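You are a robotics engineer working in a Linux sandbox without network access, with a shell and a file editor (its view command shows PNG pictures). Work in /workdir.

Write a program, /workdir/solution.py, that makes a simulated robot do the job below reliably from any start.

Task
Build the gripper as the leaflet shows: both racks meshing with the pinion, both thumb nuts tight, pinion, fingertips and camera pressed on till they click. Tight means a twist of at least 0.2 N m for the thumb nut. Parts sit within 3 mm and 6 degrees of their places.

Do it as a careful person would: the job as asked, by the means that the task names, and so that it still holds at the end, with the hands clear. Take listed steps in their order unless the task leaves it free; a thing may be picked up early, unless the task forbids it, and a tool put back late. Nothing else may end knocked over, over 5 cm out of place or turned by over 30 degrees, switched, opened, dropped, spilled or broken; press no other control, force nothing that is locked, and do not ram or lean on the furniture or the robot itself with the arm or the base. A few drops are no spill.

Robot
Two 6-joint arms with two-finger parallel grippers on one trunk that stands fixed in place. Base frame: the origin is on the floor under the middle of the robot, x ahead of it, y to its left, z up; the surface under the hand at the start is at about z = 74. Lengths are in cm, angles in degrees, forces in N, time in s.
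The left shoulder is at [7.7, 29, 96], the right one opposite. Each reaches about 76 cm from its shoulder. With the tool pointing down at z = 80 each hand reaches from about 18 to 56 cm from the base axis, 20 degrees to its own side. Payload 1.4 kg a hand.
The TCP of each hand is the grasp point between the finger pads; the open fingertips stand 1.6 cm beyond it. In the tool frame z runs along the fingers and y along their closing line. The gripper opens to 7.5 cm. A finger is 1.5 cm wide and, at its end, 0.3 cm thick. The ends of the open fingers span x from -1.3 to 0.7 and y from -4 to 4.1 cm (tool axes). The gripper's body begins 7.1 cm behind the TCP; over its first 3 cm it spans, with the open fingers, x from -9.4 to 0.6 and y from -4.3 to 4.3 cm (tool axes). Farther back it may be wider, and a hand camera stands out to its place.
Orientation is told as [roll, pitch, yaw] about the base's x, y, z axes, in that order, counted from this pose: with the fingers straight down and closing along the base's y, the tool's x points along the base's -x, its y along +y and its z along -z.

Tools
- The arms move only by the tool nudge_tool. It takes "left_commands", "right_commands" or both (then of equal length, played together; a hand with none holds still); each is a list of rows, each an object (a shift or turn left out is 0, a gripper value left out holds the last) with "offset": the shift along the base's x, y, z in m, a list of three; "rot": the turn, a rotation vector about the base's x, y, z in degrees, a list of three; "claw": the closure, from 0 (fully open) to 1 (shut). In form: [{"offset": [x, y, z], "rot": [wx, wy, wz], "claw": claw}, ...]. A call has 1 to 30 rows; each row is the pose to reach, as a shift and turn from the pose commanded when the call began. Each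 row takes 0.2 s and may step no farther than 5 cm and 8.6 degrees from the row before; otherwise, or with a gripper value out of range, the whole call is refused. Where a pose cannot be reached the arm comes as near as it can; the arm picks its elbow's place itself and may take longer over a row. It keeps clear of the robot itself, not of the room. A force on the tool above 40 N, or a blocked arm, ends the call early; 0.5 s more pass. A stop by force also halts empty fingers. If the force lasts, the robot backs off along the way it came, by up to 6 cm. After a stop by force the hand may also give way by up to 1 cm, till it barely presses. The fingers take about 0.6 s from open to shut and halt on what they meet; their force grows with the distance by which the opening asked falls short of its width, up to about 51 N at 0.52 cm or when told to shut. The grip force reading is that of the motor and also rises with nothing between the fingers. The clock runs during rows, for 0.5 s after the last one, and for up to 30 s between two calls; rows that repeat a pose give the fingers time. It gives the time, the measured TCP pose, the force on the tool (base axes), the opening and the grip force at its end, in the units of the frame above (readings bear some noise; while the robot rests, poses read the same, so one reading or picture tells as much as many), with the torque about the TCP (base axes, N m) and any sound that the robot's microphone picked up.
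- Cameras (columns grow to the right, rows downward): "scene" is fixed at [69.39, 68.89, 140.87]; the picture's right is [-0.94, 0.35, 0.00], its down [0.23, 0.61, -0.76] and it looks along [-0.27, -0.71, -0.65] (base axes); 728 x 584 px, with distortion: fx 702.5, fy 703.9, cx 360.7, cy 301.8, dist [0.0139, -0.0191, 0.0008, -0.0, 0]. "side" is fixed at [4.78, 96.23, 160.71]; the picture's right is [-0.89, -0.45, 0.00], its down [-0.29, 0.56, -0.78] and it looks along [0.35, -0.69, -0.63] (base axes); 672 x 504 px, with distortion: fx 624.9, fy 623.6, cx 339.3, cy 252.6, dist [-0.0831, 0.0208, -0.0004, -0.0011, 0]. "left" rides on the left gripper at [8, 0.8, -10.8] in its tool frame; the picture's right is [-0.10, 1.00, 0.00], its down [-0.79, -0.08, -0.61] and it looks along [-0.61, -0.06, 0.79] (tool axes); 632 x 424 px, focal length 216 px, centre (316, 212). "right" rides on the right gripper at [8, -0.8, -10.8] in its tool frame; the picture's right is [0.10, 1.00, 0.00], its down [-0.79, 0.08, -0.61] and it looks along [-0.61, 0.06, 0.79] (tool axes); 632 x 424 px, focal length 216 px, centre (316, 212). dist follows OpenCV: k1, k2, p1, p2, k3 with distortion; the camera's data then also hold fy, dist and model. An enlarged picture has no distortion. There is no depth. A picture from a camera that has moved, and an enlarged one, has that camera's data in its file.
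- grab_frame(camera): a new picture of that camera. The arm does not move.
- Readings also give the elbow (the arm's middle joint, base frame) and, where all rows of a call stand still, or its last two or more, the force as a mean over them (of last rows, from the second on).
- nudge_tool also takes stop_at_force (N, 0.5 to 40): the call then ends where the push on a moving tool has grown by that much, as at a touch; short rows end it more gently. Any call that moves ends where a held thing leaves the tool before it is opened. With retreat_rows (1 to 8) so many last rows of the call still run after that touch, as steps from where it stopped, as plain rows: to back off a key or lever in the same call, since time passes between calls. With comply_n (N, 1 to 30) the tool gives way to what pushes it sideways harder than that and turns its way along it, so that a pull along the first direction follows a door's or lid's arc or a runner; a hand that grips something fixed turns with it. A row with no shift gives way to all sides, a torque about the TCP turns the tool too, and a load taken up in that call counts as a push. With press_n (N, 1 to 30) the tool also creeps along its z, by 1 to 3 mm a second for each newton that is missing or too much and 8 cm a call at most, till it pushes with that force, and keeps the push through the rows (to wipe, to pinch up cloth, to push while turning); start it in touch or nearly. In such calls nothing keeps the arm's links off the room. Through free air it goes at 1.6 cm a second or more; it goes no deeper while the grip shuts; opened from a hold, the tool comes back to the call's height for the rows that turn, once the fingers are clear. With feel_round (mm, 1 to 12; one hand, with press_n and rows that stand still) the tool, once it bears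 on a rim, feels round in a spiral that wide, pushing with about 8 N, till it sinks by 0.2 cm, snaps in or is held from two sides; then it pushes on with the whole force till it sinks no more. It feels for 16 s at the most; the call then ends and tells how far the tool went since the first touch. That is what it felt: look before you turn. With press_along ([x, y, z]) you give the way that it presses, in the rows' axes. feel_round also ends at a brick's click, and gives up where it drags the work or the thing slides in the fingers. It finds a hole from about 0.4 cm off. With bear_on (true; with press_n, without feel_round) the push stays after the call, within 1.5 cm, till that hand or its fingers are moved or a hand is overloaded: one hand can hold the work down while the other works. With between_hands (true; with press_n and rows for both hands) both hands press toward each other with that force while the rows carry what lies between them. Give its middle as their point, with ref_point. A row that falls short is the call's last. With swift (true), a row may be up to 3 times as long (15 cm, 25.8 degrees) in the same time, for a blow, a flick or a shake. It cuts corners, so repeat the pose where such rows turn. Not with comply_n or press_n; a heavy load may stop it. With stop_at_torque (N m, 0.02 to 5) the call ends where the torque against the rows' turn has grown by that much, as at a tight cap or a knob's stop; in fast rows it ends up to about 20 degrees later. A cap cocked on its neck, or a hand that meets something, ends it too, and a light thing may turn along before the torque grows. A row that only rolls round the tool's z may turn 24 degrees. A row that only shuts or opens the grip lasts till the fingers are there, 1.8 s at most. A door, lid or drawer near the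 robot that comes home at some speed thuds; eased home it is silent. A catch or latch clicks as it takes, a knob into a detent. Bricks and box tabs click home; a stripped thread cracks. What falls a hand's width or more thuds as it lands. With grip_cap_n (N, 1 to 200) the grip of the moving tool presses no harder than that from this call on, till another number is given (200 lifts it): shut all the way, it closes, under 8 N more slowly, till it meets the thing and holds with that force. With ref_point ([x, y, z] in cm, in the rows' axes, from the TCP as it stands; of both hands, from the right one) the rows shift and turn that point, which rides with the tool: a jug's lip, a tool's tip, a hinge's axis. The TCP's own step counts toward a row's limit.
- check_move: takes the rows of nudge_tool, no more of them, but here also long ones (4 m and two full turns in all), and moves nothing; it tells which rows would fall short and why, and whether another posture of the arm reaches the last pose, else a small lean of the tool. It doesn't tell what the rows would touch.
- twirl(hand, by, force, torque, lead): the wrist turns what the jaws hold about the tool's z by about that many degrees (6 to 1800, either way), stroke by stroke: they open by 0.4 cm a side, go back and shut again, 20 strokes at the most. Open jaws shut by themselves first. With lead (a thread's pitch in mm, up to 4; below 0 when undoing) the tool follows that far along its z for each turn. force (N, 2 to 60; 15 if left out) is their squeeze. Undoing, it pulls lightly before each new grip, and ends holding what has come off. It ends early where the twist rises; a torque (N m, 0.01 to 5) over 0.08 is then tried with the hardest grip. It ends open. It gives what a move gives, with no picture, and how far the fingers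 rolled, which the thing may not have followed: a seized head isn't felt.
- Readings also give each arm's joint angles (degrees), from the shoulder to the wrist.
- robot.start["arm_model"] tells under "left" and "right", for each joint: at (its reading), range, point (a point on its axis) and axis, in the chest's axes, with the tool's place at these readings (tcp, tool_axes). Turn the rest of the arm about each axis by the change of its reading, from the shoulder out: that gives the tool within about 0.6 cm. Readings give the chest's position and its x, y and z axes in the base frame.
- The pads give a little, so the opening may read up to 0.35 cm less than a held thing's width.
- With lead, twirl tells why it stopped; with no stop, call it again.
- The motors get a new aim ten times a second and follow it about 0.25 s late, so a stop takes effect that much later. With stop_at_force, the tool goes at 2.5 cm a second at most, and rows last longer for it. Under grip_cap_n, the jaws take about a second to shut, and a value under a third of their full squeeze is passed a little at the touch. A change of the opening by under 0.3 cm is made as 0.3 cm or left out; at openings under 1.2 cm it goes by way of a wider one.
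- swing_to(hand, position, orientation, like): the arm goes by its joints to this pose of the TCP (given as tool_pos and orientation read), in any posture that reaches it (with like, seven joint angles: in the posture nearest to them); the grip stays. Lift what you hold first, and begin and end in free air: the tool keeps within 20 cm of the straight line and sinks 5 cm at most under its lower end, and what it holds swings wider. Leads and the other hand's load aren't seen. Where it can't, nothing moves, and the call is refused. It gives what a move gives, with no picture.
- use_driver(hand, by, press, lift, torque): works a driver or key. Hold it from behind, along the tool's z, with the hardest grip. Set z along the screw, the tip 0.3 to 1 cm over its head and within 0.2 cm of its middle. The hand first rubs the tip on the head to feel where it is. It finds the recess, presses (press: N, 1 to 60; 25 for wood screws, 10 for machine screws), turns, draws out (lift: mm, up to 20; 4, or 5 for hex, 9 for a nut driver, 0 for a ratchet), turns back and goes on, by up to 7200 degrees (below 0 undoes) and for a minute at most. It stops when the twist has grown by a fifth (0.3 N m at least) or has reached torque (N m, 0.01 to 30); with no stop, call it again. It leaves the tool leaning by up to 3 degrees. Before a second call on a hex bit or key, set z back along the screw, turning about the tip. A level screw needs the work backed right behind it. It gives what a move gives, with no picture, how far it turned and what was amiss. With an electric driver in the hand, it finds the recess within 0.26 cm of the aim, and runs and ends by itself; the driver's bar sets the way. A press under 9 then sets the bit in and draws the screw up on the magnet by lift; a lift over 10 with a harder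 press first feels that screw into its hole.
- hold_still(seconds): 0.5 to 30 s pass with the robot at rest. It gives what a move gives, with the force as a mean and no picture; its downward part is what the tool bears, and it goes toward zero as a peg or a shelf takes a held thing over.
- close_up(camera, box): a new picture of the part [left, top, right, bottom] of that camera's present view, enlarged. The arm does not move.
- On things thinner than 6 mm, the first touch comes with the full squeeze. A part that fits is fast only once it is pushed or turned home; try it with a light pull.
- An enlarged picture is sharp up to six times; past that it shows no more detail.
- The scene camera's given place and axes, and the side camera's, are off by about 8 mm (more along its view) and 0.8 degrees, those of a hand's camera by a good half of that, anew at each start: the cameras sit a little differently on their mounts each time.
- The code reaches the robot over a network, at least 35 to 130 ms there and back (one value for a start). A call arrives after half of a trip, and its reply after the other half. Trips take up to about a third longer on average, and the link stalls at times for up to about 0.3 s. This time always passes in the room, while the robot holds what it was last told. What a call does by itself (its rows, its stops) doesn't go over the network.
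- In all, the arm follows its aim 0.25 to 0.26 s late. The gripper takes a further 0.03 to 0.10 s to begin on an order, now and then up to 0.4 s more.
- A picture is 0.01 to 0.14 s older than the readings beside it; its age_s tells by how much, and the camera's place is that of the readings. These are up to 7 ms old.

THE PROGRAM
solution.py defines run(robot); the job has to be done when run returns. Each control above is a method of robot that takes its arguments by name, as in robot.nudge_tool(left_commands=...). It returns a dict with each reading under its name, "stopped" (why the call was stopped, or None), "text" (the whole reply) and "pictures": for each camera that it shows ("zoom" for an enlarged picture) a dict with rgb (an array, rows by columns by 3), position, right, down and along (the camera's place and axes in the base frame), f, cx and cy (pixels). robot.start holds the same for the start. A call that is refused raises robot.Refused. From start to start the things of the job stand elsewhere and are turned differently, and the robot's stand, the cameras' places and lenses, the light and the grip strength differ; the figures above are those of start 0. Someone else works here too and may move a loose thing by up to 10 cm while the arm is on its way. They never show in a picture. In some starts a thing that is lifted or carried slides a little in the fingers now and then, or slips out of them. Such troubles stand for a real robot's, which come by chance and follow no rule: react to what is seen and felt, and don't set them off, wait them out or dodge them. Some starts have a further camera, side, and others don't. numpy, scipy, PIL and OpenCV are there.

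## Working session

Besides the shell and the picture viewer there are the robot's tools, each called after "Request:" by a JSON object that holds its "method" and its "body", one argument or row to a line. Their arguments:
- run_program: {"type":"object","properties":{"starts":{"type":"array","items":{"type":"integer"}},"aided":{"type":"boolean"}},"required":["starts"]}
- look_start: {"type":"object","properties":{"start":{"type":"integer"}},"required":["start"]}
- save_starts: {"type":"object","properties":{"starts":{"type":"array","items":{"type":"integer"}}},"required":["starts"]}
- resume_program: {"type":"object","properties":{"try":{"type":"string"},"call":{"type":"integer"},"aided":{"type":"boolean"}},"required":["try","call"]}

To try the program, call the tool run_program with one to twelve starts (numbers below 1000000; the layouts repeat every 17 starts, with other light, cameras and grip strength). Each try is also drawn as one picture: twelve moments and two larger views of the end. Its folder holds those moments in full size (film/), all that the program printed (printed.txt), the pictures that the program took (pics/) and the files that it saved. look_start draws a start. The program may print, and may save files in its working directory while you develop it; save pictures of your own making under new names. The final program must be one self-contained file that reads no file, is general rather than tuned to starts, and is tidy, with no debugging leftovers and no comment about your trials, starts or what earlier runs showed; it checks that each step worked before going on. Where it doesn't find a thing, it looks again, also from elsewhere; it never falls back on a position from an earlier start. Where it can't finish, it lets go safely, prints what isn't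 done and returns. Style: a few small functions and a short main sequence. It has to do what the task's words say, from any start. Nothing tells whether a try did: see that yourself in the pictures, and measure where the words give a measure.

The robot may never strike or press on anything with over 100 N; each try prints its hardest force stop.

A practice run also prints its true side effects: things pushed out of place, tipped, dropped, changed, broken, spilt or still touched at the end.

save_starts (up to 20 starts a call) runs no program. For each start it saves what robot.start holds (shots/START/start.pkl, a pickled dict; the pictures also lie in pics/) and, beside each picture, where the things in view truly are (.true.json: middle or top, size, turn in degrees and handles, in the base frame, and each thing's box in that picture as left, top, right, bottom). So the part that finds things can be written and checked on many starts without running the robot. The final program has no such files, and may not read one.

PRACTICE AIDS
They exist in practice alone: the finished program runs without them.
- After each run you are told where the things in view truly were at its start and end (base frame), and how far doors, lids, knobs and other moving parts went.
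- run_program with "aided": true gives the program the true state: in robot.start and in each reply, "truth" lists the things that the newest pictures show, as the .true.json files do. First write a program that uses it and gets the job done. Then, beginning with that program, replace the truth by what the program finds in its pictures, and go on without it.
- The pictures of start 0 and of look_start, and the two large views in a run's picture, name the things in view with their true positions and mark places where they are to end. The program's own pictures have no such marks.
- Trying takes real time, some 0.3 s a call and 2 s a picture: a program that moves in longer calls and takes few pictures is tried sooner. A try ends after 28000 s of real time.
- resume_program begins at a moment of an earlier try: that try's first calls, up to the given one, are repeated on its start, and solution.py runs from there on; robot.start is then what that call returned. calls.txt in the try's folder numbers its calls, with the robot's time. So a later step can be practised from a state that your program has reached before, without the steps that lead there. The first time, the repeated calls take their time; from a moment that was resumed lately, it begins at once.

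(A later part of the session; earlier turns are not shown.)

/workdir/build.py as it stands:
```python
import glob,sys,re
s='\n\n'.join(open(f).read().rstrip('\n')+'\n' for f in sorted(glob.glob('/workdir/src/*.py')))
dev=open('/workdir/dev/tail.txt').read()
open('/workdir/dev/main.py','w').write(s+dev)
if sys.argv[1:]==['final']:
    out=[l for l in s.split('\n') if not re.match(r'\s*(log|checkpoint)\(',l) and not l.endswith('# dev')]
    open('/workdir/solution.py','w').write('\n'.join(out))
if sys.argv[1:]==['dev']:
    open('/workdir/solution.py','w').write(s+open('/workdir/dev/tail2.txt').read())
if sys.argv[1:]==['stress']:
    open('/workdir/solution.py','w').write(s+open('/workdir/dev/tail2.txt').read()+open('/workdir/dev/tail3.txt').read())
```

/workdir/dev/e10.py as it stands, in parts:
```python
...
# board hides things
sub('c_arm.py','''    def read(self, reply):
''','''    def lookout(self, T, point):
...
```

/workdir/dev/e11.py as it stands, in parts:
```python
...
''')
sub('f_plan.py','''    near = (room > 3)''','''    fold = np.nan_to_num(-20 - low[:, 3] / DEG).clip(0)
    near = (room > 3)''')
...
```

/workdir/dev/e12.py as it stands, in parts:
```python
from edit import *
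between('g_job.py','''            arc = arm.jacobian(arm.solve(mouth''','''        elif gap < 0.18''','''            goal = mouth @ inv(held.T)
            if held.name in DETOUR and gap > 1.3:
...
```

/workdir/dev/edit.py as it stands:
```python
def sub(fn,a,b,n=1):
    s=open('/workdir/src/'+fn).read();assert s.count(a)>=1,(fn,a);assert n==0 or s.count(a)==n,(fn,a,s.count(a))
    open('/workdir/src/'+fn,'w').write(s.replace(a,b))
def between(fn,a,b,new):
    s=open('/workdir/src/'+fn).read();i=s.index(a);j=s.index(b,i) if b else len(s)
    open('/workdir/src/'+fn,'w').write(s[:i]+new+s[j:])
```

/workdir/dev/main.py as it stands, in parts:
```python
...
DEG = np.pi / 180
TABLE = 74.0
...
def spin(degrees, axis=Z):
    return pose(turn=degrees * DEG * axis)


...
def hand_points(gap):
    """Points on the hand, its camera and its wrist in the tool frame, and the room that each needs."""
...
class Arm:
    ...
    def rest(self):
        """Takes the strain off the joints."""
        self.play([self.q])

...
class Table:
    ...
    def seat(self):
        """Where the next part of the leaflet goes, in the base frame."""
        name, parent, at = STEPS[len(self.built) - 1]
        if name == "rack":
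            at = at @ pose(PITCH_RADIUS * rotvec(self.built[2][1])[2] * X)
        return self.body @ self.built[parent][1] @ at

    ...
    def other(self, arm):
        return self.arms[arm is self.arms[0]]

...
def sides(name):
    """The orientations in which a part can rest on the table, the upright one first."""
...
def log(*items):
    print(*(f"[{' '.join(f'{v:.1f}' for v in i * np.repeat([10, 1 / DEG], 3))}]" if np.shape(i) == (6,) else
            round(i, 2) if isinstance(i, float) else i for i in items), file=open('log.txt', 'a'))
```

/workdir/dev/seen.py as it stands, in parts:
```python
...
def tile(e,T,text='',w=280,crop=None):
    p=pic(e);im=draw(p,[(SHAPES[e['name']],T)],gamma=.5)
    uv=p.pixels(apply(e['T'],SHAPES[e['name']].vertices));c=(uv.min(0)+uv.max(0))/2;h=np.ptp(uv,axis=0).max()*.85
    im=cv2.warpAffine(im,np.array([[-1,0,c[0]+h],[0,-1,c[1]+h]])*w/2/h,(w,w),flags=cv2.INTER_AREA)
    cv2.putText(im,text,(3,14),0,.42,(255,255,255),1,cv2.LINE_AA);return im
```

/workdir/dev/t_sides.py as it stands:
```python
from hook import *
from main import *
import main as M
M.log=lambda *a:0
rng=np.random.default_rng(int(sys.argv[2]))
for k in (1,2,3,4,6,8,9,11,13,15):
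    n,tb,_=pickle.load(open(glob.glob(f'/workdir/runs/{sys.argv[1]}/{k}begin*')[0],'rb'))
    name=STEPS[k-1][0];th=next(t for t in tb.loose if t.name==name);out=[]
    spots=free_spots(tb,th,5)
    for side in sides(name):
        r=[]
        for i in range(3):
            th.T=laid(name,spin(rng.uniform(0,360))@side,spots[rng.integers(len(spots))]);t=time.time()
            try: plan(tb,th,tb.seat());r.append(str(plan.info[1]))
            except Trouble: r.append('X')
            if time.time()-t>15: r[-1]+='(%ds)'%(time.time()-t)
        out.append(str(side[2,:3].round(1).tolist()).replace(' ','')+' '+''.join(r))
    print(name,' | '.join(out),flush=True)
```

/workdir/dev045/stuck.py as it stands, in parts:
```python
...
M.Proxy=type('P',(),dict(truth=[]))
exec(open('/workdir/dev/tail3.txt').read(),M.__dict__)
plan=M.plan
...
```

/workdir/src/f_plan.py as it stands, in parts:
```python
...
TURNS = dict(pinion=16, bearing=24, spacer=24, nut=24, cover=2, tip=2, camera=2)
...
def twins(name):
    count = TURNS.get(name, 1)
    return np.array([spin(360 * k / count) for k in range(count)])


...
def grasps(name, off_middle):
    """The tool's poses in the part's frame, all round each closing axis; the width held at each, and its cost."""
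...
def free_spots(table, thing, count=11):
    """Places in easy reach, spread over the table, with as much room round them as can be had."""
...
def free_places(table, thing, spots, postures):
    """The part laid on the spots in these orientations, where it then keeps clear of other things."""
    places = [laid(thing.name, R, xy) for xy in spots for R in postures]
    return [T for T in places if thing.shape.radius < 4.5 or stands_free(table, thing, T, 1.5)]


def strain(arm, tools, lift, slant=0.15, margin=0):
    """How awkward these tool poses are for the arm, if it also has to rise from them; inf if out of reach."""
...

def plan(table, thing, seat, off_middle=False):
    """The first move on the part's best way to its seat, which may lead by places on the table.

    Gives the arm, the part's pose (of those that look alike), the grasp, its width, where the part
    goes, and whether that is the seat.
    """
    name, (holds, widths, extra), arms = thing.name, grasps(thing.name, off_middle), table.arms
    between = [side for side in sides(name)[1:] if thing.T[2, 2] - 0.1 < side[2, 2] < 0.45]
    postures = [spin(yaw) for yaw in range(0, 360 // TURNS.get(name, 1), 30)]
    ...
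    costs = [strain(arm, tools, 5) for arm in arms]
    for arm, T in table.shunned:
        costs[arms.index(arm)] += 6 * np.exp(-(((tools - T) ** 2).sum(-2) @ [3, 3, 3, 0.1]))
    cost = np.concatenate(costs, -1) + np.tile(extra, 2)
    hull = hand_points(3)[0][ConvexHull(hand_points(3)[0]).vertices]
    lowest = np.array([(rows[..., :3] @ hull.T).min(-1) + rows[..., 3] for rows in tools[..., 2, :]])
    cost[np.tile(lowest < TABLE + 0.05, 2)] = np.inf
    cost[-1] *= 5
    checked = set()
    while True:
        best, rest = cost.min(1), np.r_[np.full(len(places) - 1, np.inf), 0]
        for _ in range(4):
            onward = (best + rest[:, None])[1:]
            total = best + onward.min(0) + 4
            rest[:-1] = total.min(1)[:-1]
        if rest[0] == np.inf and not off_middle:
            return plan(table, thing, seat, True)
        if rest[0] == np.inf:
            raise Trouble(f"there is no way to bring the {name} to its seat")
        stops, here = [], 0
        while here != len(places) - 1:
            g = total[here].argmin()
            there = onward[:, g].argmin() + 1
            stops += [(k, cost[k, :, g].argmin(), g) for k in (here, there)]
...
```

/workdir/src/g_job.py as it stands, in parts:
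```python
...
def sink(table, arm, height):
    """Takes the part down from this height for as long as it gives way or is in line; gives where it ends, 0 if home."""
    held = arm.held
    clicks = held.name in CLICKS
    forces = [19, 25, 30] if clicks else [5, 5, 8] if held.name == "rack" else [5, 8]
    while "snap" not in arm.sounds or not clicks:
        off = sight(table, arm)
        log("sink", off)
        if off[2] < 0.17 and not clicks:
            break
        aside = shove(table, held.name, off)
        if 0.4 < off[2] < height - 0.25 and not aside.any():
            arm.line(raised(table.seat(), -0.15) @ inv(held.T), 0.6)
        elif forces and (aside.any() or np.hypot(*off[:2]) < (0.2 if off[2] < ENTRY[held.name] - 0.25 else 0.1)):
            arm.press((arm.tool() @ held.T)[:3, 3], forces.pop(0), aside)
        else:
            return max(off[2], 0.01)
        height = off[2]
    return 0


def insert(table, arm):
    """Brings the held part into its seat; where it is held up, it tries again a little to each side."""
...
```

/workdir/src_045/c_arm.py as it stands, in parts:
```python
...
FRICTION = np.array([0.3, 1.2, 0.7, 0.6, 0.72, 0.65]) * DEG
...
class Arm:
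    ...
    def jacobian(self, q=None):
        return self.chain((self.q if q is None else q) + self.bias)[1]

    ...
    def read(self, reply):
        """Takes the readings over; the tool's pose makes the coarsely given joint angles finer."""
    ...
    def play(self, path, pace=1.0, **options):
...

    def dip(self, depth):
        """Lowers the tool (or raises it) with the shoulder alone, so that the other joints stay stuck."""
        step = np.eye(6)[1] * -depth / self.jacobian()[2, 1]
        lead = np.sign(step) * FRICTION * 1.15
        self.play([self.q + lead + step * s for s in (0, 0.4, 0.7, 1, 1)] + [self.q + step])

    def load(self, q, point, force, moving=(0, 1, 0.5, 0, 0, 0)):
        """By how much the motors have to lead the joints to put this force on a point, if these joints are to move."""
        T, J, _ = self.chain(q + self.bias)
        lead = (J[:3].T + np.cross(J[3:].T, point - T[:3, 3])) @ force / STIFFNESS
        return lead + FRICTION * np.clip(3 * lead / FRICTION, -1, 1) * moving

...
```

```bash
cd /workdir && cat > /tmp/e1.py <<'E'
import sys;sys.path.insert(0,'/workdir/dev')
from edit import *
between('c_arm.py','    def dip(self, depth):','    def load(','''    def dip(self, depth):
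        """Lowers the tool (or raises it) with the shoulder alone, so that the other joints stay stuck."""
        start, step = self.q, np.eye(6)[1] * -depth / self.jacobian()[2, 1]
        for lead in np.outer((1.15, 1.55, 1.95, 2.35), np.sign(step) * FRICTION):
            self.play([self.q + lead + step * s for s in (0, 0.4, 0.7, 1, 1)] + [self.q + step])
            log("lift", depth, lead[1] / DEG, (self.q - start)[1] / step[1]) if depth < 0 else None  # dev
            if depth > 0 or (self.q - start)[1] / step[1] > 0.45:
                return

''')
sub('g_job.py','''        if off[2] < 0.17 and not clicks:''','''        if off[2] < (0.6 if held.name == "spacer" else 0.17) and not clicks:''')
E
python3 /tmp/e1.py; python3 - <<'E'
import re,glob,numpy as np,collections
# calls per step and number of sink rounds, per part
names=["servo","pinion","bearing","rack","rack","spacer","spacer","cover","nut","nut","finger","finger","tip","tip","camera"]
R=collections.defaultdict(list)
for f in sorted(glob.glob('/workdir/runs/04[235]_*/log.txt')):
    if 'start68' in f: continue
    for blk in re.split(r'(?m)^STEP ',open(f).read())[1:]:
        k=int(blk.split()[0]);R[names[k-1]].append(len(re.findall(r'(?m)^line_up 0',blk)))
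for n,v in R.items(): print(n,sorted(collections.Counter(v).items()))
E
```

```text
servo [(0, 1), (1, 33), (2, 1)]
pinion [(1, 33), (8, 1)]
bearing [(1, 34)]
rack [(0, 1), (1, 61), (2, 3), (3, 1), (7, 1), (16, 1)]
spacer [(0, 1), (1, 64), (2, 1)]
cover [(0, 1), (1, 30), (2, 1)]
nut [(0, 1), (1, 58), (2, 1), (8, 1), (34, 1)]
finger [(1, 58)]
tip [(0, 2), (1, 53), (2, 1), (8, 1)]
camera [(1, 21), (2, 2), (3, 2), (6, 1), (9, 1)]
```

```bash
cd /workdir && python3 - <<'E'
import re,glob
names=["servo","pinion","bearing","rack","rack","spacer","spacer","cover","nut","nut","finger","finger","tip","tip","camera"]
for f in sorted(glob.glob('/workdir/runs/04[235]_*/log.txt')):
    if 'start68' in f: continue
    for blk in re.split(r'(?m)^STEP ',open(f).read())[1:]:
        k=int(blk.split()[0]);n=len(re.findall(r'(?m)^line_up 0',blk))
        if n>1: print(f[14:25],k,names[k-1],n,[ (m[0],m[1],m[2]) for m in re.findall(r'(?m)^sink \[(\S+) (\S+) (\S+)',blk)][:7])
E
```

```text
042_start36 5 rack 3 [('-3.3', '1.0', '34.0'), ('-2.2', '0.8', '34.0'), ('-1.1', '0.2', '4.6'), ('0.3', '0.5', '0.4')]
042_start37 15 camera 2 [('-2.8', '-1.2', '10.3'), ('-1.5', '0.3', '8.2'), ('-0.4', '1.3', '7.0')]
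042_start41 15 camera 6 [('-1.0', '-0.6', '8.5'), ('-1.2', '-0.5', '10.7'), ('-1.1', '-0.8', '8.6'), ('-0.9', '-1.1', '9.0'), ('-1.4', '-0.6', '11.2'), ('-1.7', '-0.8', '11.9'), ('-0.9', '-0.8', '8.3')]
042_start46 13 tip 8 [('-0.2', '5.8', '24.0'), ('-0.4', '-3.0', '19.2'), ('-0.5', '0.1', '16.4'), ('-0.2', '0.3', '16.3'), ('-0.3', '0.5', '16.5'), ('-0.3', '0.7', '16.5'), ('-0.3', '0.9', '16.5')]
042_start47 15 camera 9 [('-0.3', '1.6', '9.5'), ('-0.3', '1.5', '9.5'), ('-0.2', '1.4', '9.3'), ('-0.3', '1.6', '9.5'), ('-0.5', '1.9', '9.6'), ('-0.1', '1.3', '9.2'), ('-0.2', '1.6', '9.5')]
042_start48 4 rack 7 [('-0.7', '-1.4', '26.6'), ('0.1', '-1.7', '26.6'), ('0.6', '-1.8', '26.6'), ('1.4', '-2.1', '26.4'), ('1.8', '-2.6', '26.4'), ('-1.7', '1.2', '9.7'), ('0.0', '0.6', '3.2')]
042_start49 15 camera 3 [('-1.6', '-0.0', '8.9'), ('-1.7', '-0.2', '8.9'), ('-0.9', '-0.1', '8.4'), ('0.7', '0.1', '6.3'), ('-0.2', '-0.5', '2.9')]
042_start50 5 rack 16 [('0.3', '-4.0', '26.6'), ('1.0', '-4.2', '26.5'), ('1.8', '-4.5', '26.4'), ('2.5', '-4.7', '26.5'), ('3.3', '-4.9', '26.4'), ('3.8', '-5.2', '26.5'), ('4.5', '-5.5', '26.5')]
042_start50 14 tip 2 [('-1.0', '-0.6', '18.5'), ('-0.5', '-0.0', '18.1'), ('-1.1', '-0.3', '1.2')]
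043_start33 15 camera 2 [('-2.3', '3.5', '10.3'), ('0.5', '0.4', '5.5')]
043_start61 4 rack 2 [('-1.1', '0.7', '5.3'), ('0.9', '-5.4', '5.0'), ('-0.3', '0.7', '4.1'), ('-1.5', '-0.8', '0.3')]
043_start61 10 nut 34 [('-2.0', '-1.2', '3.1'), ('-2.0', '-1.2', '3.1'), ('-0.8', '-0.9', '3.0'), ('-0.7', '-0.9', '3.0'), ('-0.7', '-0.9', '3.0'), ('-2.3', '-1.6', '3.1'), ('-2.2', '-0.5', '3.1')]
043_start63 5 rack 2 [('-1.0', '0.3', '5.7'), ('5.9', '0.1', '5.1'), ('-0.7', '0.9', '4.0'), ('0.6', '1.4', '0.1')]
043_start64 15 camera 3 [('-0.4', '1.5', '11.3'), ('-0.4', '1.4', '11.4'), ('-0.2', '-0.2', '4.8'), ('0.1', '-0.3', '4.1')]
043_start65 8 cover 2 [('0.2', '-1.0', '21.3'), ('-1.1', '-0.1', '14.1'), ('0.4', '-0.7', '0.6')]
043_start65 9 nut 2 [('0.8', '-1.9', '7.2'), ('-0.5', '0.7', '2.0'), ('0.2', '0.5', '-0.2')]
045_start66 2 pinion 8 [('5.8', '3.6', '7.5'), ('-1.8', '6.2', '8.7'), ('0.5', '7.3', '6.3'), ('4.0', '2.1', '11.4'), ('3.8', '2.5', '13.9'), ('7.0', '1.4', '6.2'), ('7.2', '2.5', '6.7')]
045_start67 1 servo 2 [('-0.3', '1.0', '24.3'), ('-0.2', '0.8', '24.2'), ('-0.1', '0.1', '9.2'), ('-0.0', '-0.2', '0.1')]
045_start69 4 rack 2 [('-2.1', '0.5', '3.9'), ('-1.9', '0.7', '3.6'), ('-1.7', '0.9', '0.3')]
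045_start73 7 spacer 2 [('-0.3', '0.3', '35.1'), ('-1.4', '0.3', '2.5'), ('-1.9', '0.1', '3.4'), ('-1.9', '0.2', '3.1'), ('-1.8', '0.0', '2.8'), ('-2.0', '-0.0', '3.3'), ('-1.6', '0.0', '2.4')]
045_start76 9 nut 8 [('-0.4', '-1.0', '6.2'), ('-0.5', '-1.3', '6.5'), ('-0.7', '-1.8', '6.7'), ('-0.8', '-2.2', '7.1'), ('-1.0', '-2.6', '7.1'), ('-1.5', '-3.2', '7.2'), ('-1.9', '-4.0', '7.1')]
```

```bash
cd /workdir && python3 build.py && cd dev && cat t_plan.py && (OMP_NUM_THREADS=1 timeout 570 python3 t_sides.py 045_start77 1 > /tmp/a.txt 2>&1 & OMP_NUM_THREADS=1 timeout 570 python3 t_plan.py 0 1 2 3 4 5 6 7 8 9 10 11 12 13 14 15 16 > /tmp/b.txt 2>&1; wait); cat /tmp/a.txt; cut -c1-250 /tmp/b.txt
```

```text
from hook import *
from main import *
for s in map(int,sys.argv[1:]):
    arms=[Arm(Fake(s),h) for h in('left','right')];tb=true_table(true_things(s),arms);t0=time.time()
    if os.path.exists(f'/workdir/data/s{s}.pkl'):
        S=pickle.load(open(f'/workdir/data/s{s}.pkl','rb'));P=[]
        for w in S['wide']:
            p=Picture(w['pic']);p.camera=inv(S['D'])@p.camera;p.blockers=[(jaws_shape(7.5),inv(S['D'])@w['tool'],.04)];P.append(p)
        tb.chart(P)
    body=Thing('body',tb.body);tb.body=None;tb.loose.append(body);o=['%.1f %s'%(awkwardness(arms,body.T[None])[0],show(body.T))]
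    for k,T in zip(range(6),work_places(tb,body)):
        if np.all(T==body.T): o.append('stay');break
        try: plan(tb,body,T);o.append('-> %d %.1f %s n%d'%(k,awkwardness(arms,T[None])[0],show(T),plan.info[1]));body.T=T;break
        except Trouble: pass
    else: o.append('STUCK')
    tb.loose.remove(body);tb.body=body.T;print(s,*o,'%.0fs'%(time.time()-t0));o=[]
    for name,_,_ in STEPS:
        th=min((t for t in tb.loose if t.name==name),key=lambda t:np.linalg.norm(t.middle-tb.body[:3,3]))
        try:
            arm,T,g,w,goal,last=plan(tb,th,tb.seat());o.append('%s %d:%.0f'%(name[:3],plan.info[1],plan.info[0]-4*plan.info[1])+(' L%d'%(-np.sign((goal@g)[2,0])*np.degrees(np.arccos(-(goal@g)[2,2].clip(-1,1)))) if name=='cover' else ''))
        except Trouble: o.append('%s FAIL(%.0f,%.0f)'%(name,*th.middle[:2]))
        tb.loose.remove(th);tb.built.append((name,inv(tb.body)@tb.seat()))
    print('   ',', '.join(o),'%.0fs'%(time.time()-t0))
servo [0.0,0.0,1.0] 122 | [0.6,0.0,-0.8] 333 | [-0.2,0.0,-1.0] 443 | [-1.0,0.0,0.2] 222 | [0.0,1.0,0.0] 232 | [1.0,0.0,0.2] 223 | [-0.0,-1.0,0.0] 322
pinion [0.0,0.0,1.0] 111 | [-0.3,0.5,-0.8] 322 | [0.2,1.0,0.0] 211 | [-0.0,0.0,-1.0] 222
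bearing [0.0,0.0,1.0] 111 | [1.0,0.3,0.0] 211
rack [0.0,0.0,1.0] 111 | [0.0,1.0,0.0] 333 | [1.0,0.0,0.0] 223 | [0.4,0.0,-0.9] 33X | [-1.0,0.0,0.0] 322 | [-0.0,-1.0,0.2] 222 | [-0.9,0.0,-0.4] 333
spacer [0.0,0.0,1.0] 111 | [0.3,1.0,0.0] 333
cover [0.0,0.0,1.0] 211 | [0.0,1.0,0.0] XXX | [1.0,0.0,0.0] 212 | [-0.0,0.0,-1.0] 2X3
nut [0.0,0.0,1.0] 111 | [-1.0,-0.3,0.0] 211 | [-0.7,0.2,0.7] 111 | [-0.0,0.0,-1.0] 333
finger [0.0,0.0,1.0] 121 | [0.0,0.9,-0.4] XXX | [-1.0,0.0,-0.1] 323 | [1.0,0.0,-0.1] 121 | [-0.0,0.0,-1.0] 333 | [-0.0,-1.0,0.0] 332
tip [0.0,0.0,1.0] 111 | [0.0,1.0,0.0] 332 | [-1.0,0.0,0.0] 233 | [-0.0,0.0,-1.0] 334
camera [0.0,0.0,1.0] 221 | [1.0,0.0,0.0] 222 | [0.0,1.0,0.0] 112 | [-0.0,0.0,-1.0] 333
0 inf (48.80 14.64 74.00 y-6.0 t0.0) -> 0 1.4 (35.50 -22.50 74.00 y-20.0 t0.0) n2 4s
    ser 2:0, pin 1:0, bea 2:0, rac 2:4, rac 2:0, spa 2:0, spa 1:6, cov 1:3 L19, nut 2:4, nut 1:0, fin 1:0, fin 2:2, tip 2:5, tip 2:6, cam 2:12 7s
1 1.5 (43.17 17.87 74.00 y-23.0 t0.0) stay 5s
    ser 2:1, pin 1:0, bea 1:0, rac 1:1, rac 1:1, spa 1:0, spa 1:0, cov 1:3 L19, nut 1:0, nut 2:0, fin 1:3, fin 2:0, tip 3:5, tip 2:5, cam 2:13 8s
2 inf (41.45 6.32 74.00 y95.0 t0.0) -> 0 1.4 (40.50 7.50 74.00 y-120.0 t0.0) n1 4s
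    ser 1:4, pin 1:0, bea 1:0, rac 1:0, rac 1:0, spa 1:0, spa 1:0, cov 1:3 L19, nut 1:0, nut 1:0, fin 1:1, fin 2:0, tip 2:5, tip 3:8, cam 1:13 6s
3 inf (30.05 -3.17 74.00 y-94.0 t0.0) -> 0 1.4 (35.50 27.50 74.00 y-160.0 t0.0) n2 4s
    ser 2:0, pin 1:1, bea 1:0, rac 1:1, rac 1:1, spa 1:0, spa 1:1, cov 1:3 L19, nut 1:0, nut 2:0, fin 2:2, fin 2:0, tip 2:5, tip 2:5, cam 2:11 6s
4 1.8 (40.92 17.15 74.00 y5.0 t0.0) stay 3s
    ser 1:0, pin 1:6, bea 1:0, rac 1:0, rac 1:6, spa 1:1, spa 1:0, cov 1:3 L19, nut 1:0, nut 2:4, fin 1:0, fin 2:0, tip 3:5, tip 3:11, cam 2:15 6s
5 inf (29.65 16.37 74.00 y-86.0 t0.0) -> 0 1.4 (38.00 -20.00 74.00 y-140.0 t0.0) n1 4s
    ser 2:0, pin 1:2, bea 2:0, rac 2:0, rac 2:0, spa 2:0, spa 2:0, cov 1:7 L30, nut 1:0, nut 1:0, fin 1:1, fin 2:2, tip 3:5, tip 2:5, cam 2:14 6s
6 inf (31.25 6.58 74.00 y-85.0 t0.0) -> 0 1.4 (38.00 5.00 74.00 y40.0 t0.0) n1 4s
    ser 1:0, pin 1:3, bea 1:0, rac 1:0, rac 2:4, spa 1:0, spa 1:1, cov 1:3 L19, nut 1:3, nut 2:4, fin 2:4, fin 1:5, tip 2:5, tip 3:5, cam 2:12 7s
7 inf (38.17 20.04 74.00 y119.0 t0.0) -> 0 1.4 (38.00 17.50 74.00 y180.0 t0.0) n1 4s
    ser 1:0, pin 1:0, bea 1:0, rac 1:0, rac 1:3, spa 1:0, spa 1:0, cov 1:3 L19, nut 1:0, nut 1:1, fin 1:2, fin 2:1, tip 3:5, tip 3:5, cam 2:12 6s
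8 1.8 (37.23 7.25 74.00 y4.0 t0.0) stay 3s
    ser 2:0, pin 1:0, bea 1:0, rac 1:0, rac 1:1, spa 1:0, spa 1:2, cov 1:3 L19, nut 1:3, nut 1:0, fin 1:0, fin 1:1, tip 3:5, tip 2:5, cam 3:15 6s
9 inf (46.37 14.79 74.00 y-66.0 t0.0) -> 0 1.4 (38.00 10.00 74.00 y180.0 t0.0) n2 3s
    ser 2:4, pin 1:0, bea 1:0, rac 2:0, rac 2:1, spa 1:0, spa 1:0, cov 1:3 L19, nut 1:0, nut 2:0, fin 2:4, fin 2:0, tip 2:5, tip 2:6, cam 2:12 6s
10 2.9 (33.10 25.71 74.00 y-71.0 t0.0) -> 0 1.4 (38.00 -10.00 74.00 y0.0 t0.0) n1 4s
    ser 2:0, pin 1:0, bea 1:1, rac 2:1, rac 1:1, spa 1:7, spa 1:0, cov 1:3 L19, nut 1:5, nut 1:0, fin 1:0, fin 2:2, tip 3:5, tip 3:6, cam 2:12 7s
11 inf (60.88 5.15 74.00 y1.0 t0.0) -> 0 1.4 (38.00 -22.50 74.00 y-140.0 t0.0) n2 4s
    ser 2:8, pin 1:2, bea 2:0, rac 1:1, rac 2:0, spa 2:0, spa 2:0, cov 1:3 L20, nut 1:0, nut 1:6, fin 1:1, fin 2:4, tip 3:5, tip 2:5, cam 2:12 6s
12 4.0 (47.93 14.09 74.00 y-103.0 t0.0) -> 0 1.4 (38.00 7.50 74.00 y20.0 t0.0) n1 4s
    ser 1:3, pin 1:0, bea 1:0, rac 2:4, rac 1:0, spa 1:0, spa 1:6, cov 1:3 L19, nut 1:0, nut 1:2, fin 2:2, fin 2:2, tip 3:5, tip 2:5, cam 2:12 6s
13 inf (52.61 33.28 74.00 y110.0 t0.0) -> 0 1.4 (43.00 30.00 74.00 y180.0 t0.0) n1 4s
    ser 1:0, pin 1:0, bea 1:0, rac 1:0, rac 1:0, spa 1:0, spa 1:0, cov 1:3 L19, nut 1:0, nut 1:0, fin 2:0, fin 2:0, tip 3:5, tip 3:5, cam 2:11 6s
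14 6.0 (50.54 20.98 74.00 y-97.0 t0.0) -> 0 1.4 (38.00 -2.50 74.00 y140.0 t0.0) n1 3s
    ser 1:6, pin 1:0, bea 1:0, rac 1:0, rac 1:4, spa 1:0, spa 1:1, cov 1:3 L19, nut 1:0, nut 1:1, fin 2:2, fin 2:7, tip 3:5, tip 3:8, cam 2:12 5s
15 inf (56.90 15.95 74.00 y0.0 t0.0) -> 0 1.4 (38.00 -12.50 74.00 y20.0 t0.0) n2 4s
    ser 2:1, pin 1:0, bea 1:3, rac 2:0, rac 1:4, spa 2:0, spa 2:3, cov 1:17 L50, nut 1:0, nut 1:2, fin 1:4, fin 1:3, tip 3:5, tip 3:5, cam 2:12 6s
16 3.2 (39.78 5.84 74.00 y7.0 t0.0) -> 0 1.4 (38.00 5.00 74.00 y20.0 t0.0) n1 3s
    ser 1:1, pin 1:1, bea 1:1, rac 1:0, rac 1:0, spa 1:0, spa 1:1, cov 1:3 L19, nut 1:0, nut 1:1, fin 1:0, fin 1:2, tip 3:5, tip 3:5, cam 2:12 6s
```

```bash
cd /workdir && grep -h -A12 "FOUND ('spacer'.*, 90," runs/045_*/log.txt | grep -E "^==|FOUND" | cut -c1-90 | head -20; cat > /tmp/e1.py <<'E'
import sys;sys.path.insert(0,'/workdir/dev')
from edit import *
between('f_plan.py','def plan(table','''    checked = set()''','''def grasp_costs(table, poses, holds):
    """How awkward each hold is on a part at each of these poses, for one arm and then the other."""
    tools, points = poses[:, None] @ holds, hand_points(3)[0]
    clear = (tools[..., 2, :3] @ points[ConvexHull(points).vertices].T).min(-1) + tools[..., 2, 3] > TABLE + 0.05
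    costs = {arm: np.where(clear, strain(arm, tools, 5), np.inf) for arm in table.arms}
    for arm, T in table.shunned:
        costs[arm] += 6 * np.exp(-(((tools - T) ** 2).sum(-2) @ [3, 3, 3, 0.1]))
    return np.hstack(list(costs.values()))


def plan(table, thing, seat, freely=False):
    """The first move on the part's best way to its seat, which may lead by places on the table.

    Gives the arm, the part's pose (of those that look alike), the grasp, its width, where the part
    goes, and whether that is the seat. `freely` also allows grasps off the middle and rests on any side.
    """
    name, (holds, widths, extra), arms = thing.name, grasps(thing.name, freely), table.arms
    between = [side for side in sides(name)[1:] if (freely or thing.T[2, 2] - 0.1 < side[2, 2]) and side[2, 2] < 0.45]
    postures = [spin(yaw) for yaw in range(0, 360 // TURNS.get(name, 1), 30)]
    postures += [spin(yaw) @ side for side in between for yaw in range(0, 360, 30)]
    spots = free_spots(table, thing, 5 if freely or len(between) > 2 else 11)
    places = [thing.T, *free_places(table, thing, spots, postures), seat]
    poses = np.array(places)[:, None] @ twins(name)
    cost = np.array([grasp_costs(table, alike, holds) for alike in poses]) + np.tile(extra, 2)
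    cost[-1] *= 5
''')
sub('f_plan.py','''        if rest[0] == np.inf and not off_middle:''','''        if rest[0] == np.inf and not freely:''')
E
python3 /tmp/e1.py; python3 build.py; cd dev; time OMP_NUM_THREADS=1 timeout 570 python3 t_sides.py 045_start77 1
```

```text
FOUND ('spacer', [44.9, 17.0, 74.3], [0.25, 0.97, 0.02]) TRUTH [('spacer', [44.8, 17.8, 74
== spacer left 3 w 1.4 at [45. 17. 75.] lean 1 0
== spacer right 2 w 1.4 at [36. 21. 75.] lean 50 -40
FOUND ('spacer', [56.6, 29.3, 74.2], [0.27, 0.96, -0.03]) TRUTH [('spacer', [56.4, 28.4, 7
FOUND ('spacer', [53.2, 16.9, 74.3], [0.26, 0.97, -0.03]) TRUTH [('spacer', [56.1, 12.2, 7
== spacer left 3 w 1.4 at [53. 17. 75.] lean 8 10
== spacer right 2 w 1.4 at [ 27. -12.  75.] lean 50 -40
FOUND ('spacer', [50.9, 17.4, 74.0], [0.25, 0.97, -0.03]) TRUTH [('spacer', [50.2, 18.0, 7
== spacer left 3 w 1.4 at [51. 17. 75.] lean -2 0
== spacer left 2 w 1.4 at [ 28. -12.  75.] lean 50 -40
FOUND ('spacer', [36.4, 27.2, 73.9], [0.26, 0.97, -0.01]) TRUTH [('spacer', [36.1, 26.6, 7
== spacer left 3 w 1.4 at [36. 27. 75.] lean 1 0
== spacer left 2 w 1.4 at [41.  3. 75.] lean 50 -40
FOUND ('spacer', [35.1, -3.6, 74.5], [0.28, 0.96, -0.03]) TRUTH [('spacer', [34.9, -3.9, 7
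== spacer left 2 w 1.4 at [35. -4. 75.] lean 52 -40
== spacer left 1 w 1.4 at [34. 36. 75.] lean 0 0
FOUND ('spacer', [37.3, 31.0, 74.2], [0.25, 0.97, -0.03]) TRUTH [('spacer', [36.5, 31.7, 7
== spacer left 2 w 1.4 at [37. 31. 75.] lean 52 -40
== spacer left 1 w 1.4 at [32. 38. 75.] lean 0 1
FOUND ('spacer', [43.0, 21.8, 74.1], [0.26, 0.97, 0.02]) TRUTH [('spacer', [43.4, 21.3, 74
servo [0.0,0.0,1.0] 122 | [0.6,0.0,-0.8] 333 | [-0.2,0.0,-1.0] 443 | [-1.0,0.0,0.2] 222 | [0.0,1.0,0.0] 232 | [1.0,0.0,0.2] 223 | [-0.0,-1.0,0.0] 322
pinion [0.0,0.0,1.0] 111 | [-0.3,0.5,-0.8] 322 | [0.2,1.0,0.0] 211 | [-0.0,0.0,-1.0] 222
bearing [0.0,0.0,1.0] 111 | [1.0,0.3,0.0] 211
rack [0.0,0.0,1.0] 111 | [0.0,1.0,0.0] 333 | [1.0,0.0,0.0] 223 | [0.4,0.0,-0.9] 33X | [-1.0,0.0,0.0] 322 | [-0.0,-1.0,0.2] 222 | [-0.9,0.0,-0.4] 333
spacer [0.0,0.0,1.0] 111 | [0.3,1.0,0.0] 333
cover [0.0,0.0,1.0] 211 | [0.0,1.0,0.0] XXX | [1.0,0.0,0.0] 212 | [-0.0,0.0,-1.0] 2X3
nut [0.0,0.0,1.0] 111 | [-1.0,-0.3,0.0] 211 | [-0.7,0.2,0.7] 111 | [-0.0,0.0,-1.0] 333
finger [0.0,0.0,1.0] 121 | [0.0,0.9,-0.4] 444 | [-1.0,0.0,-0.1] 323 | [1.0,0.0,-0.1] 121 | [-0.0,0.0,-1.0] 333 | [-0.0,-1.0,0.0] 332
tip [0.0,0.0,1.0] 111 | [0.0,1.0,0.0] 332 | [-1.0,0.0,0.0] 233 | [-0.0,0.0,-1.0] 334
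camera [0.0,0.0,1.0] 221 | [1.0,0.0,0.0] 222 | [0.0,1.0,0.0] 112 | [-0.0,0.0,-1.0] 333
real	2m44.380s
user	2m43.781s
sys	0m0.536s
```

```bash
cd /workdir && ls && python3 build.py dev && python3 -c "import ast;ast.parse(open('solution.py').read())" && wc -l solution.py && grep -n "def spare_place" -A25 src/*.py | head -60
```

```text
__pycache__
build.py
data
dev
dev042
dev043
dev045
leaflet.png
m.png
pics
runs
shots
solution.py
src
src_036
src_037
src_039
src_042
src_043
src_045
start0
2053 solution.py
src/f_plan.py:177:def spare_place(table, arm):
src/f_plan.py-178-    """The easiest free place for the held part, on the side that is about lowest now."""
src/f_plan.py-179-    held, T = arm.held, arm.tool() @ arm.held.T
src/f_plan.py-180-    side = max((side @ twin for side in sides(held.name) for twin in twins(held.name)), key=lambda side: side[2, :3] @ T[2, :3])
src/f_plan.py-181-    places = np.array(free_places(table, held, free_spots(table, held), [spin(yaw) @ side for yaw in range(0, 360, 20)]))
src/f_plan.py-182-    cost = strain(arm, places @ inv(held.T), 5, 1.0) + np.linalg.norm(places[:, :3, 3] - T[:3, 3], axis=1) / 20
src/f_plan.py-183-    order = np.argsort(cost)
src/f_plan.py-184-    return next((T for T in places[order[:40]] if fits(table, arm, held, T, inv(held.T), held.width, 1.6)), places[order[0]])
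src/f_plan.py-185-
src/f_plan.py-186-
src/f_plan.py-187-def awkwardness(arms, bodies):
src/f_plan.py-188-    """How hard the work on a body at each of these poses would be, with the fingers straight down."""
src/f_plan.py-189-    def each(tools):
src/f_plan.py-190-        return np.array([strain(arm, bodies @ np.array(tools)[:, None], 5) for arm in arms])
src/f_plan.py-191-    cost = each([tool_pose((0, -3.94, 4.3), -90, -35), tool_pose((0, -3.94, 4.3), 90, 40)]).min((0, 1))
src/f_plan.py-192-    for stud in (STUD, BACK @ STUD):
src/f_plan.py-193-        cost += stroke_strain(arms, bodies @ raised(stud, 3), 2).min((0, 1))
src/f_plan.py-194-    for z in (5, 13):
src/f_plan.py-195-        cost += 2 * each([tool_pose((0, 0, z), yaw) for yaw in (0, 180)]).min((0, 1))
src/f_plan.py-196-    return cost
src/f_plan.py-197-
src/f_plan.py-198-
src/f_plan.py-199-def can_take(table, thing):
src/f_plan.py-200-    holds, widths, _ = grasps(thing.name, True)
src/f_plan.py-201-    poses = thing.T @ twins(thing.name)[:12]
src/f_plan.py-202-    cost = np.array([strain(arm, poses[:, None] @ holds, 5) for arm in table.arms])
```

```bash
cd /workdir && grep -n "def free_places" -B22 -A22 src/f_plan.py | head -90; grep -n "spare_place" src/*.py
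```

```text
44-
45-def laid(name, R, xy):
46-    """The part resting on the table with this orientation and with its middle over xy."""
47-    T, shape = pose(turn=R[:3, :3]), SHAPES[name]
48-    return pose([*(xy - apply(T, shape.middle)[:2]), TABLE - apply(T, shape.vertices)[:, 2].min()]) @ T
49-
50-
51-def free_spots(table, thing, count=11):
52-    """Places in easy reach, spread over the table, with as much room round them as can be had."""
53-    grid = np.array(list(product(np.arange(26, 52, 1.5), np.arange(-42, 46, 1.5), [TABLE + 0.3])))
54-    gaps = CELL * cv2.distanceTransform(table.mat, cv2.DIST_L2, 3)[table.cell(grid)]
55-    for other in table.things(thing):
56-        gaps = np.minimum(gaps, other.shape.distance(apply(inv(other.T), grid)))
57-    spots = []
58-    for near in [(34, 0), (34, 28), (34, -28), (44, 14), (44, -14), (32, 14), (32, -14), (45, 30), (45, -30), (44, 0), (34, 42)][:count]:
59-        merit = gaps.clip(max=10) - 0.4 * np.linalg.norm(grid[:, :2] - near, axis=1)
60-        if gaps.max() > min(thing.shape.radius + 1.5, 6):
61-            spots.append(grid[np.where(gaps > min(thing.shape.radius + 1.5, 6), merit, -99).argmax(), :2])
62-            gaps[np.linalg.norm(grid[:, :2] - spots[-1], axis=1) < 5] = 0
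63-    return spots
64-
65-
66:def free_places(table, thing, spots, postures):
67-    """The part laid on the spots in these orientations, where it then keeps clear of other things."""
68-    places = [laid(thing.name, R, xy) for xy in spots for R in postures]
69-    return [T for T in places if thing.shape.radius < 4.5 or stands_free(table, thing, T, 1.5)]
70-
71-
72-def strain(arm, tools, lift, slant=0.15, margin=0):
73-    """How awkward these tool poses are for the arm, if it also has to rise from them; inf if out of reach."""
74-    cost = np.full(tools.shape[:-2], np.inf)
75-    lean = np.arccos(-tools[..., 2, 2].clip(-1, 1)) / DEG
76-    usable = (np.abs(tools[..., 2, 1]) < slant) & (lean < 62)
77-    low, high = arm.angles(tools[usable]), arm.angles(raised(tools[usable], lift))
78-    room = np.minimum(arm.room(low), arm.room(high))
79-    stretch = np.nan_to_num(50 - np.minimum(low[:, 2], high[:, 2]) / DEG).clip(0)
80-    fold = np.nan_to_num(-20 - low[:, 3] / DEG).clip(0)
81-    near = (room > 3) & (tools[usable][:, 0, 3] < 38)
82-    points = hand_points(4)[0][::4] @ tools[usable][near][:, :3, :3].swapaxes(1, 2) + tools[usable][near][:, None, :3, 3]
83-    room[near] = np.minimum(room[near], 3 * (off_board(points).min(1) - margin) - 1)
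84-    cost[usable] = np.where(room > 3, np.square([lean[usable] / 30, (16 - room).clip(0) / 10, stretch / 10, fold / 8]).sum(0), np.inf)
85-    return cost
86-
87-
88-def stroke_strain(arms, nuts, margin=0):
src/f_plan.py:177:def spare_place(table, arm):
src/g_job.py:281:            put_down(table, arm, spare_place(table, arm))
```

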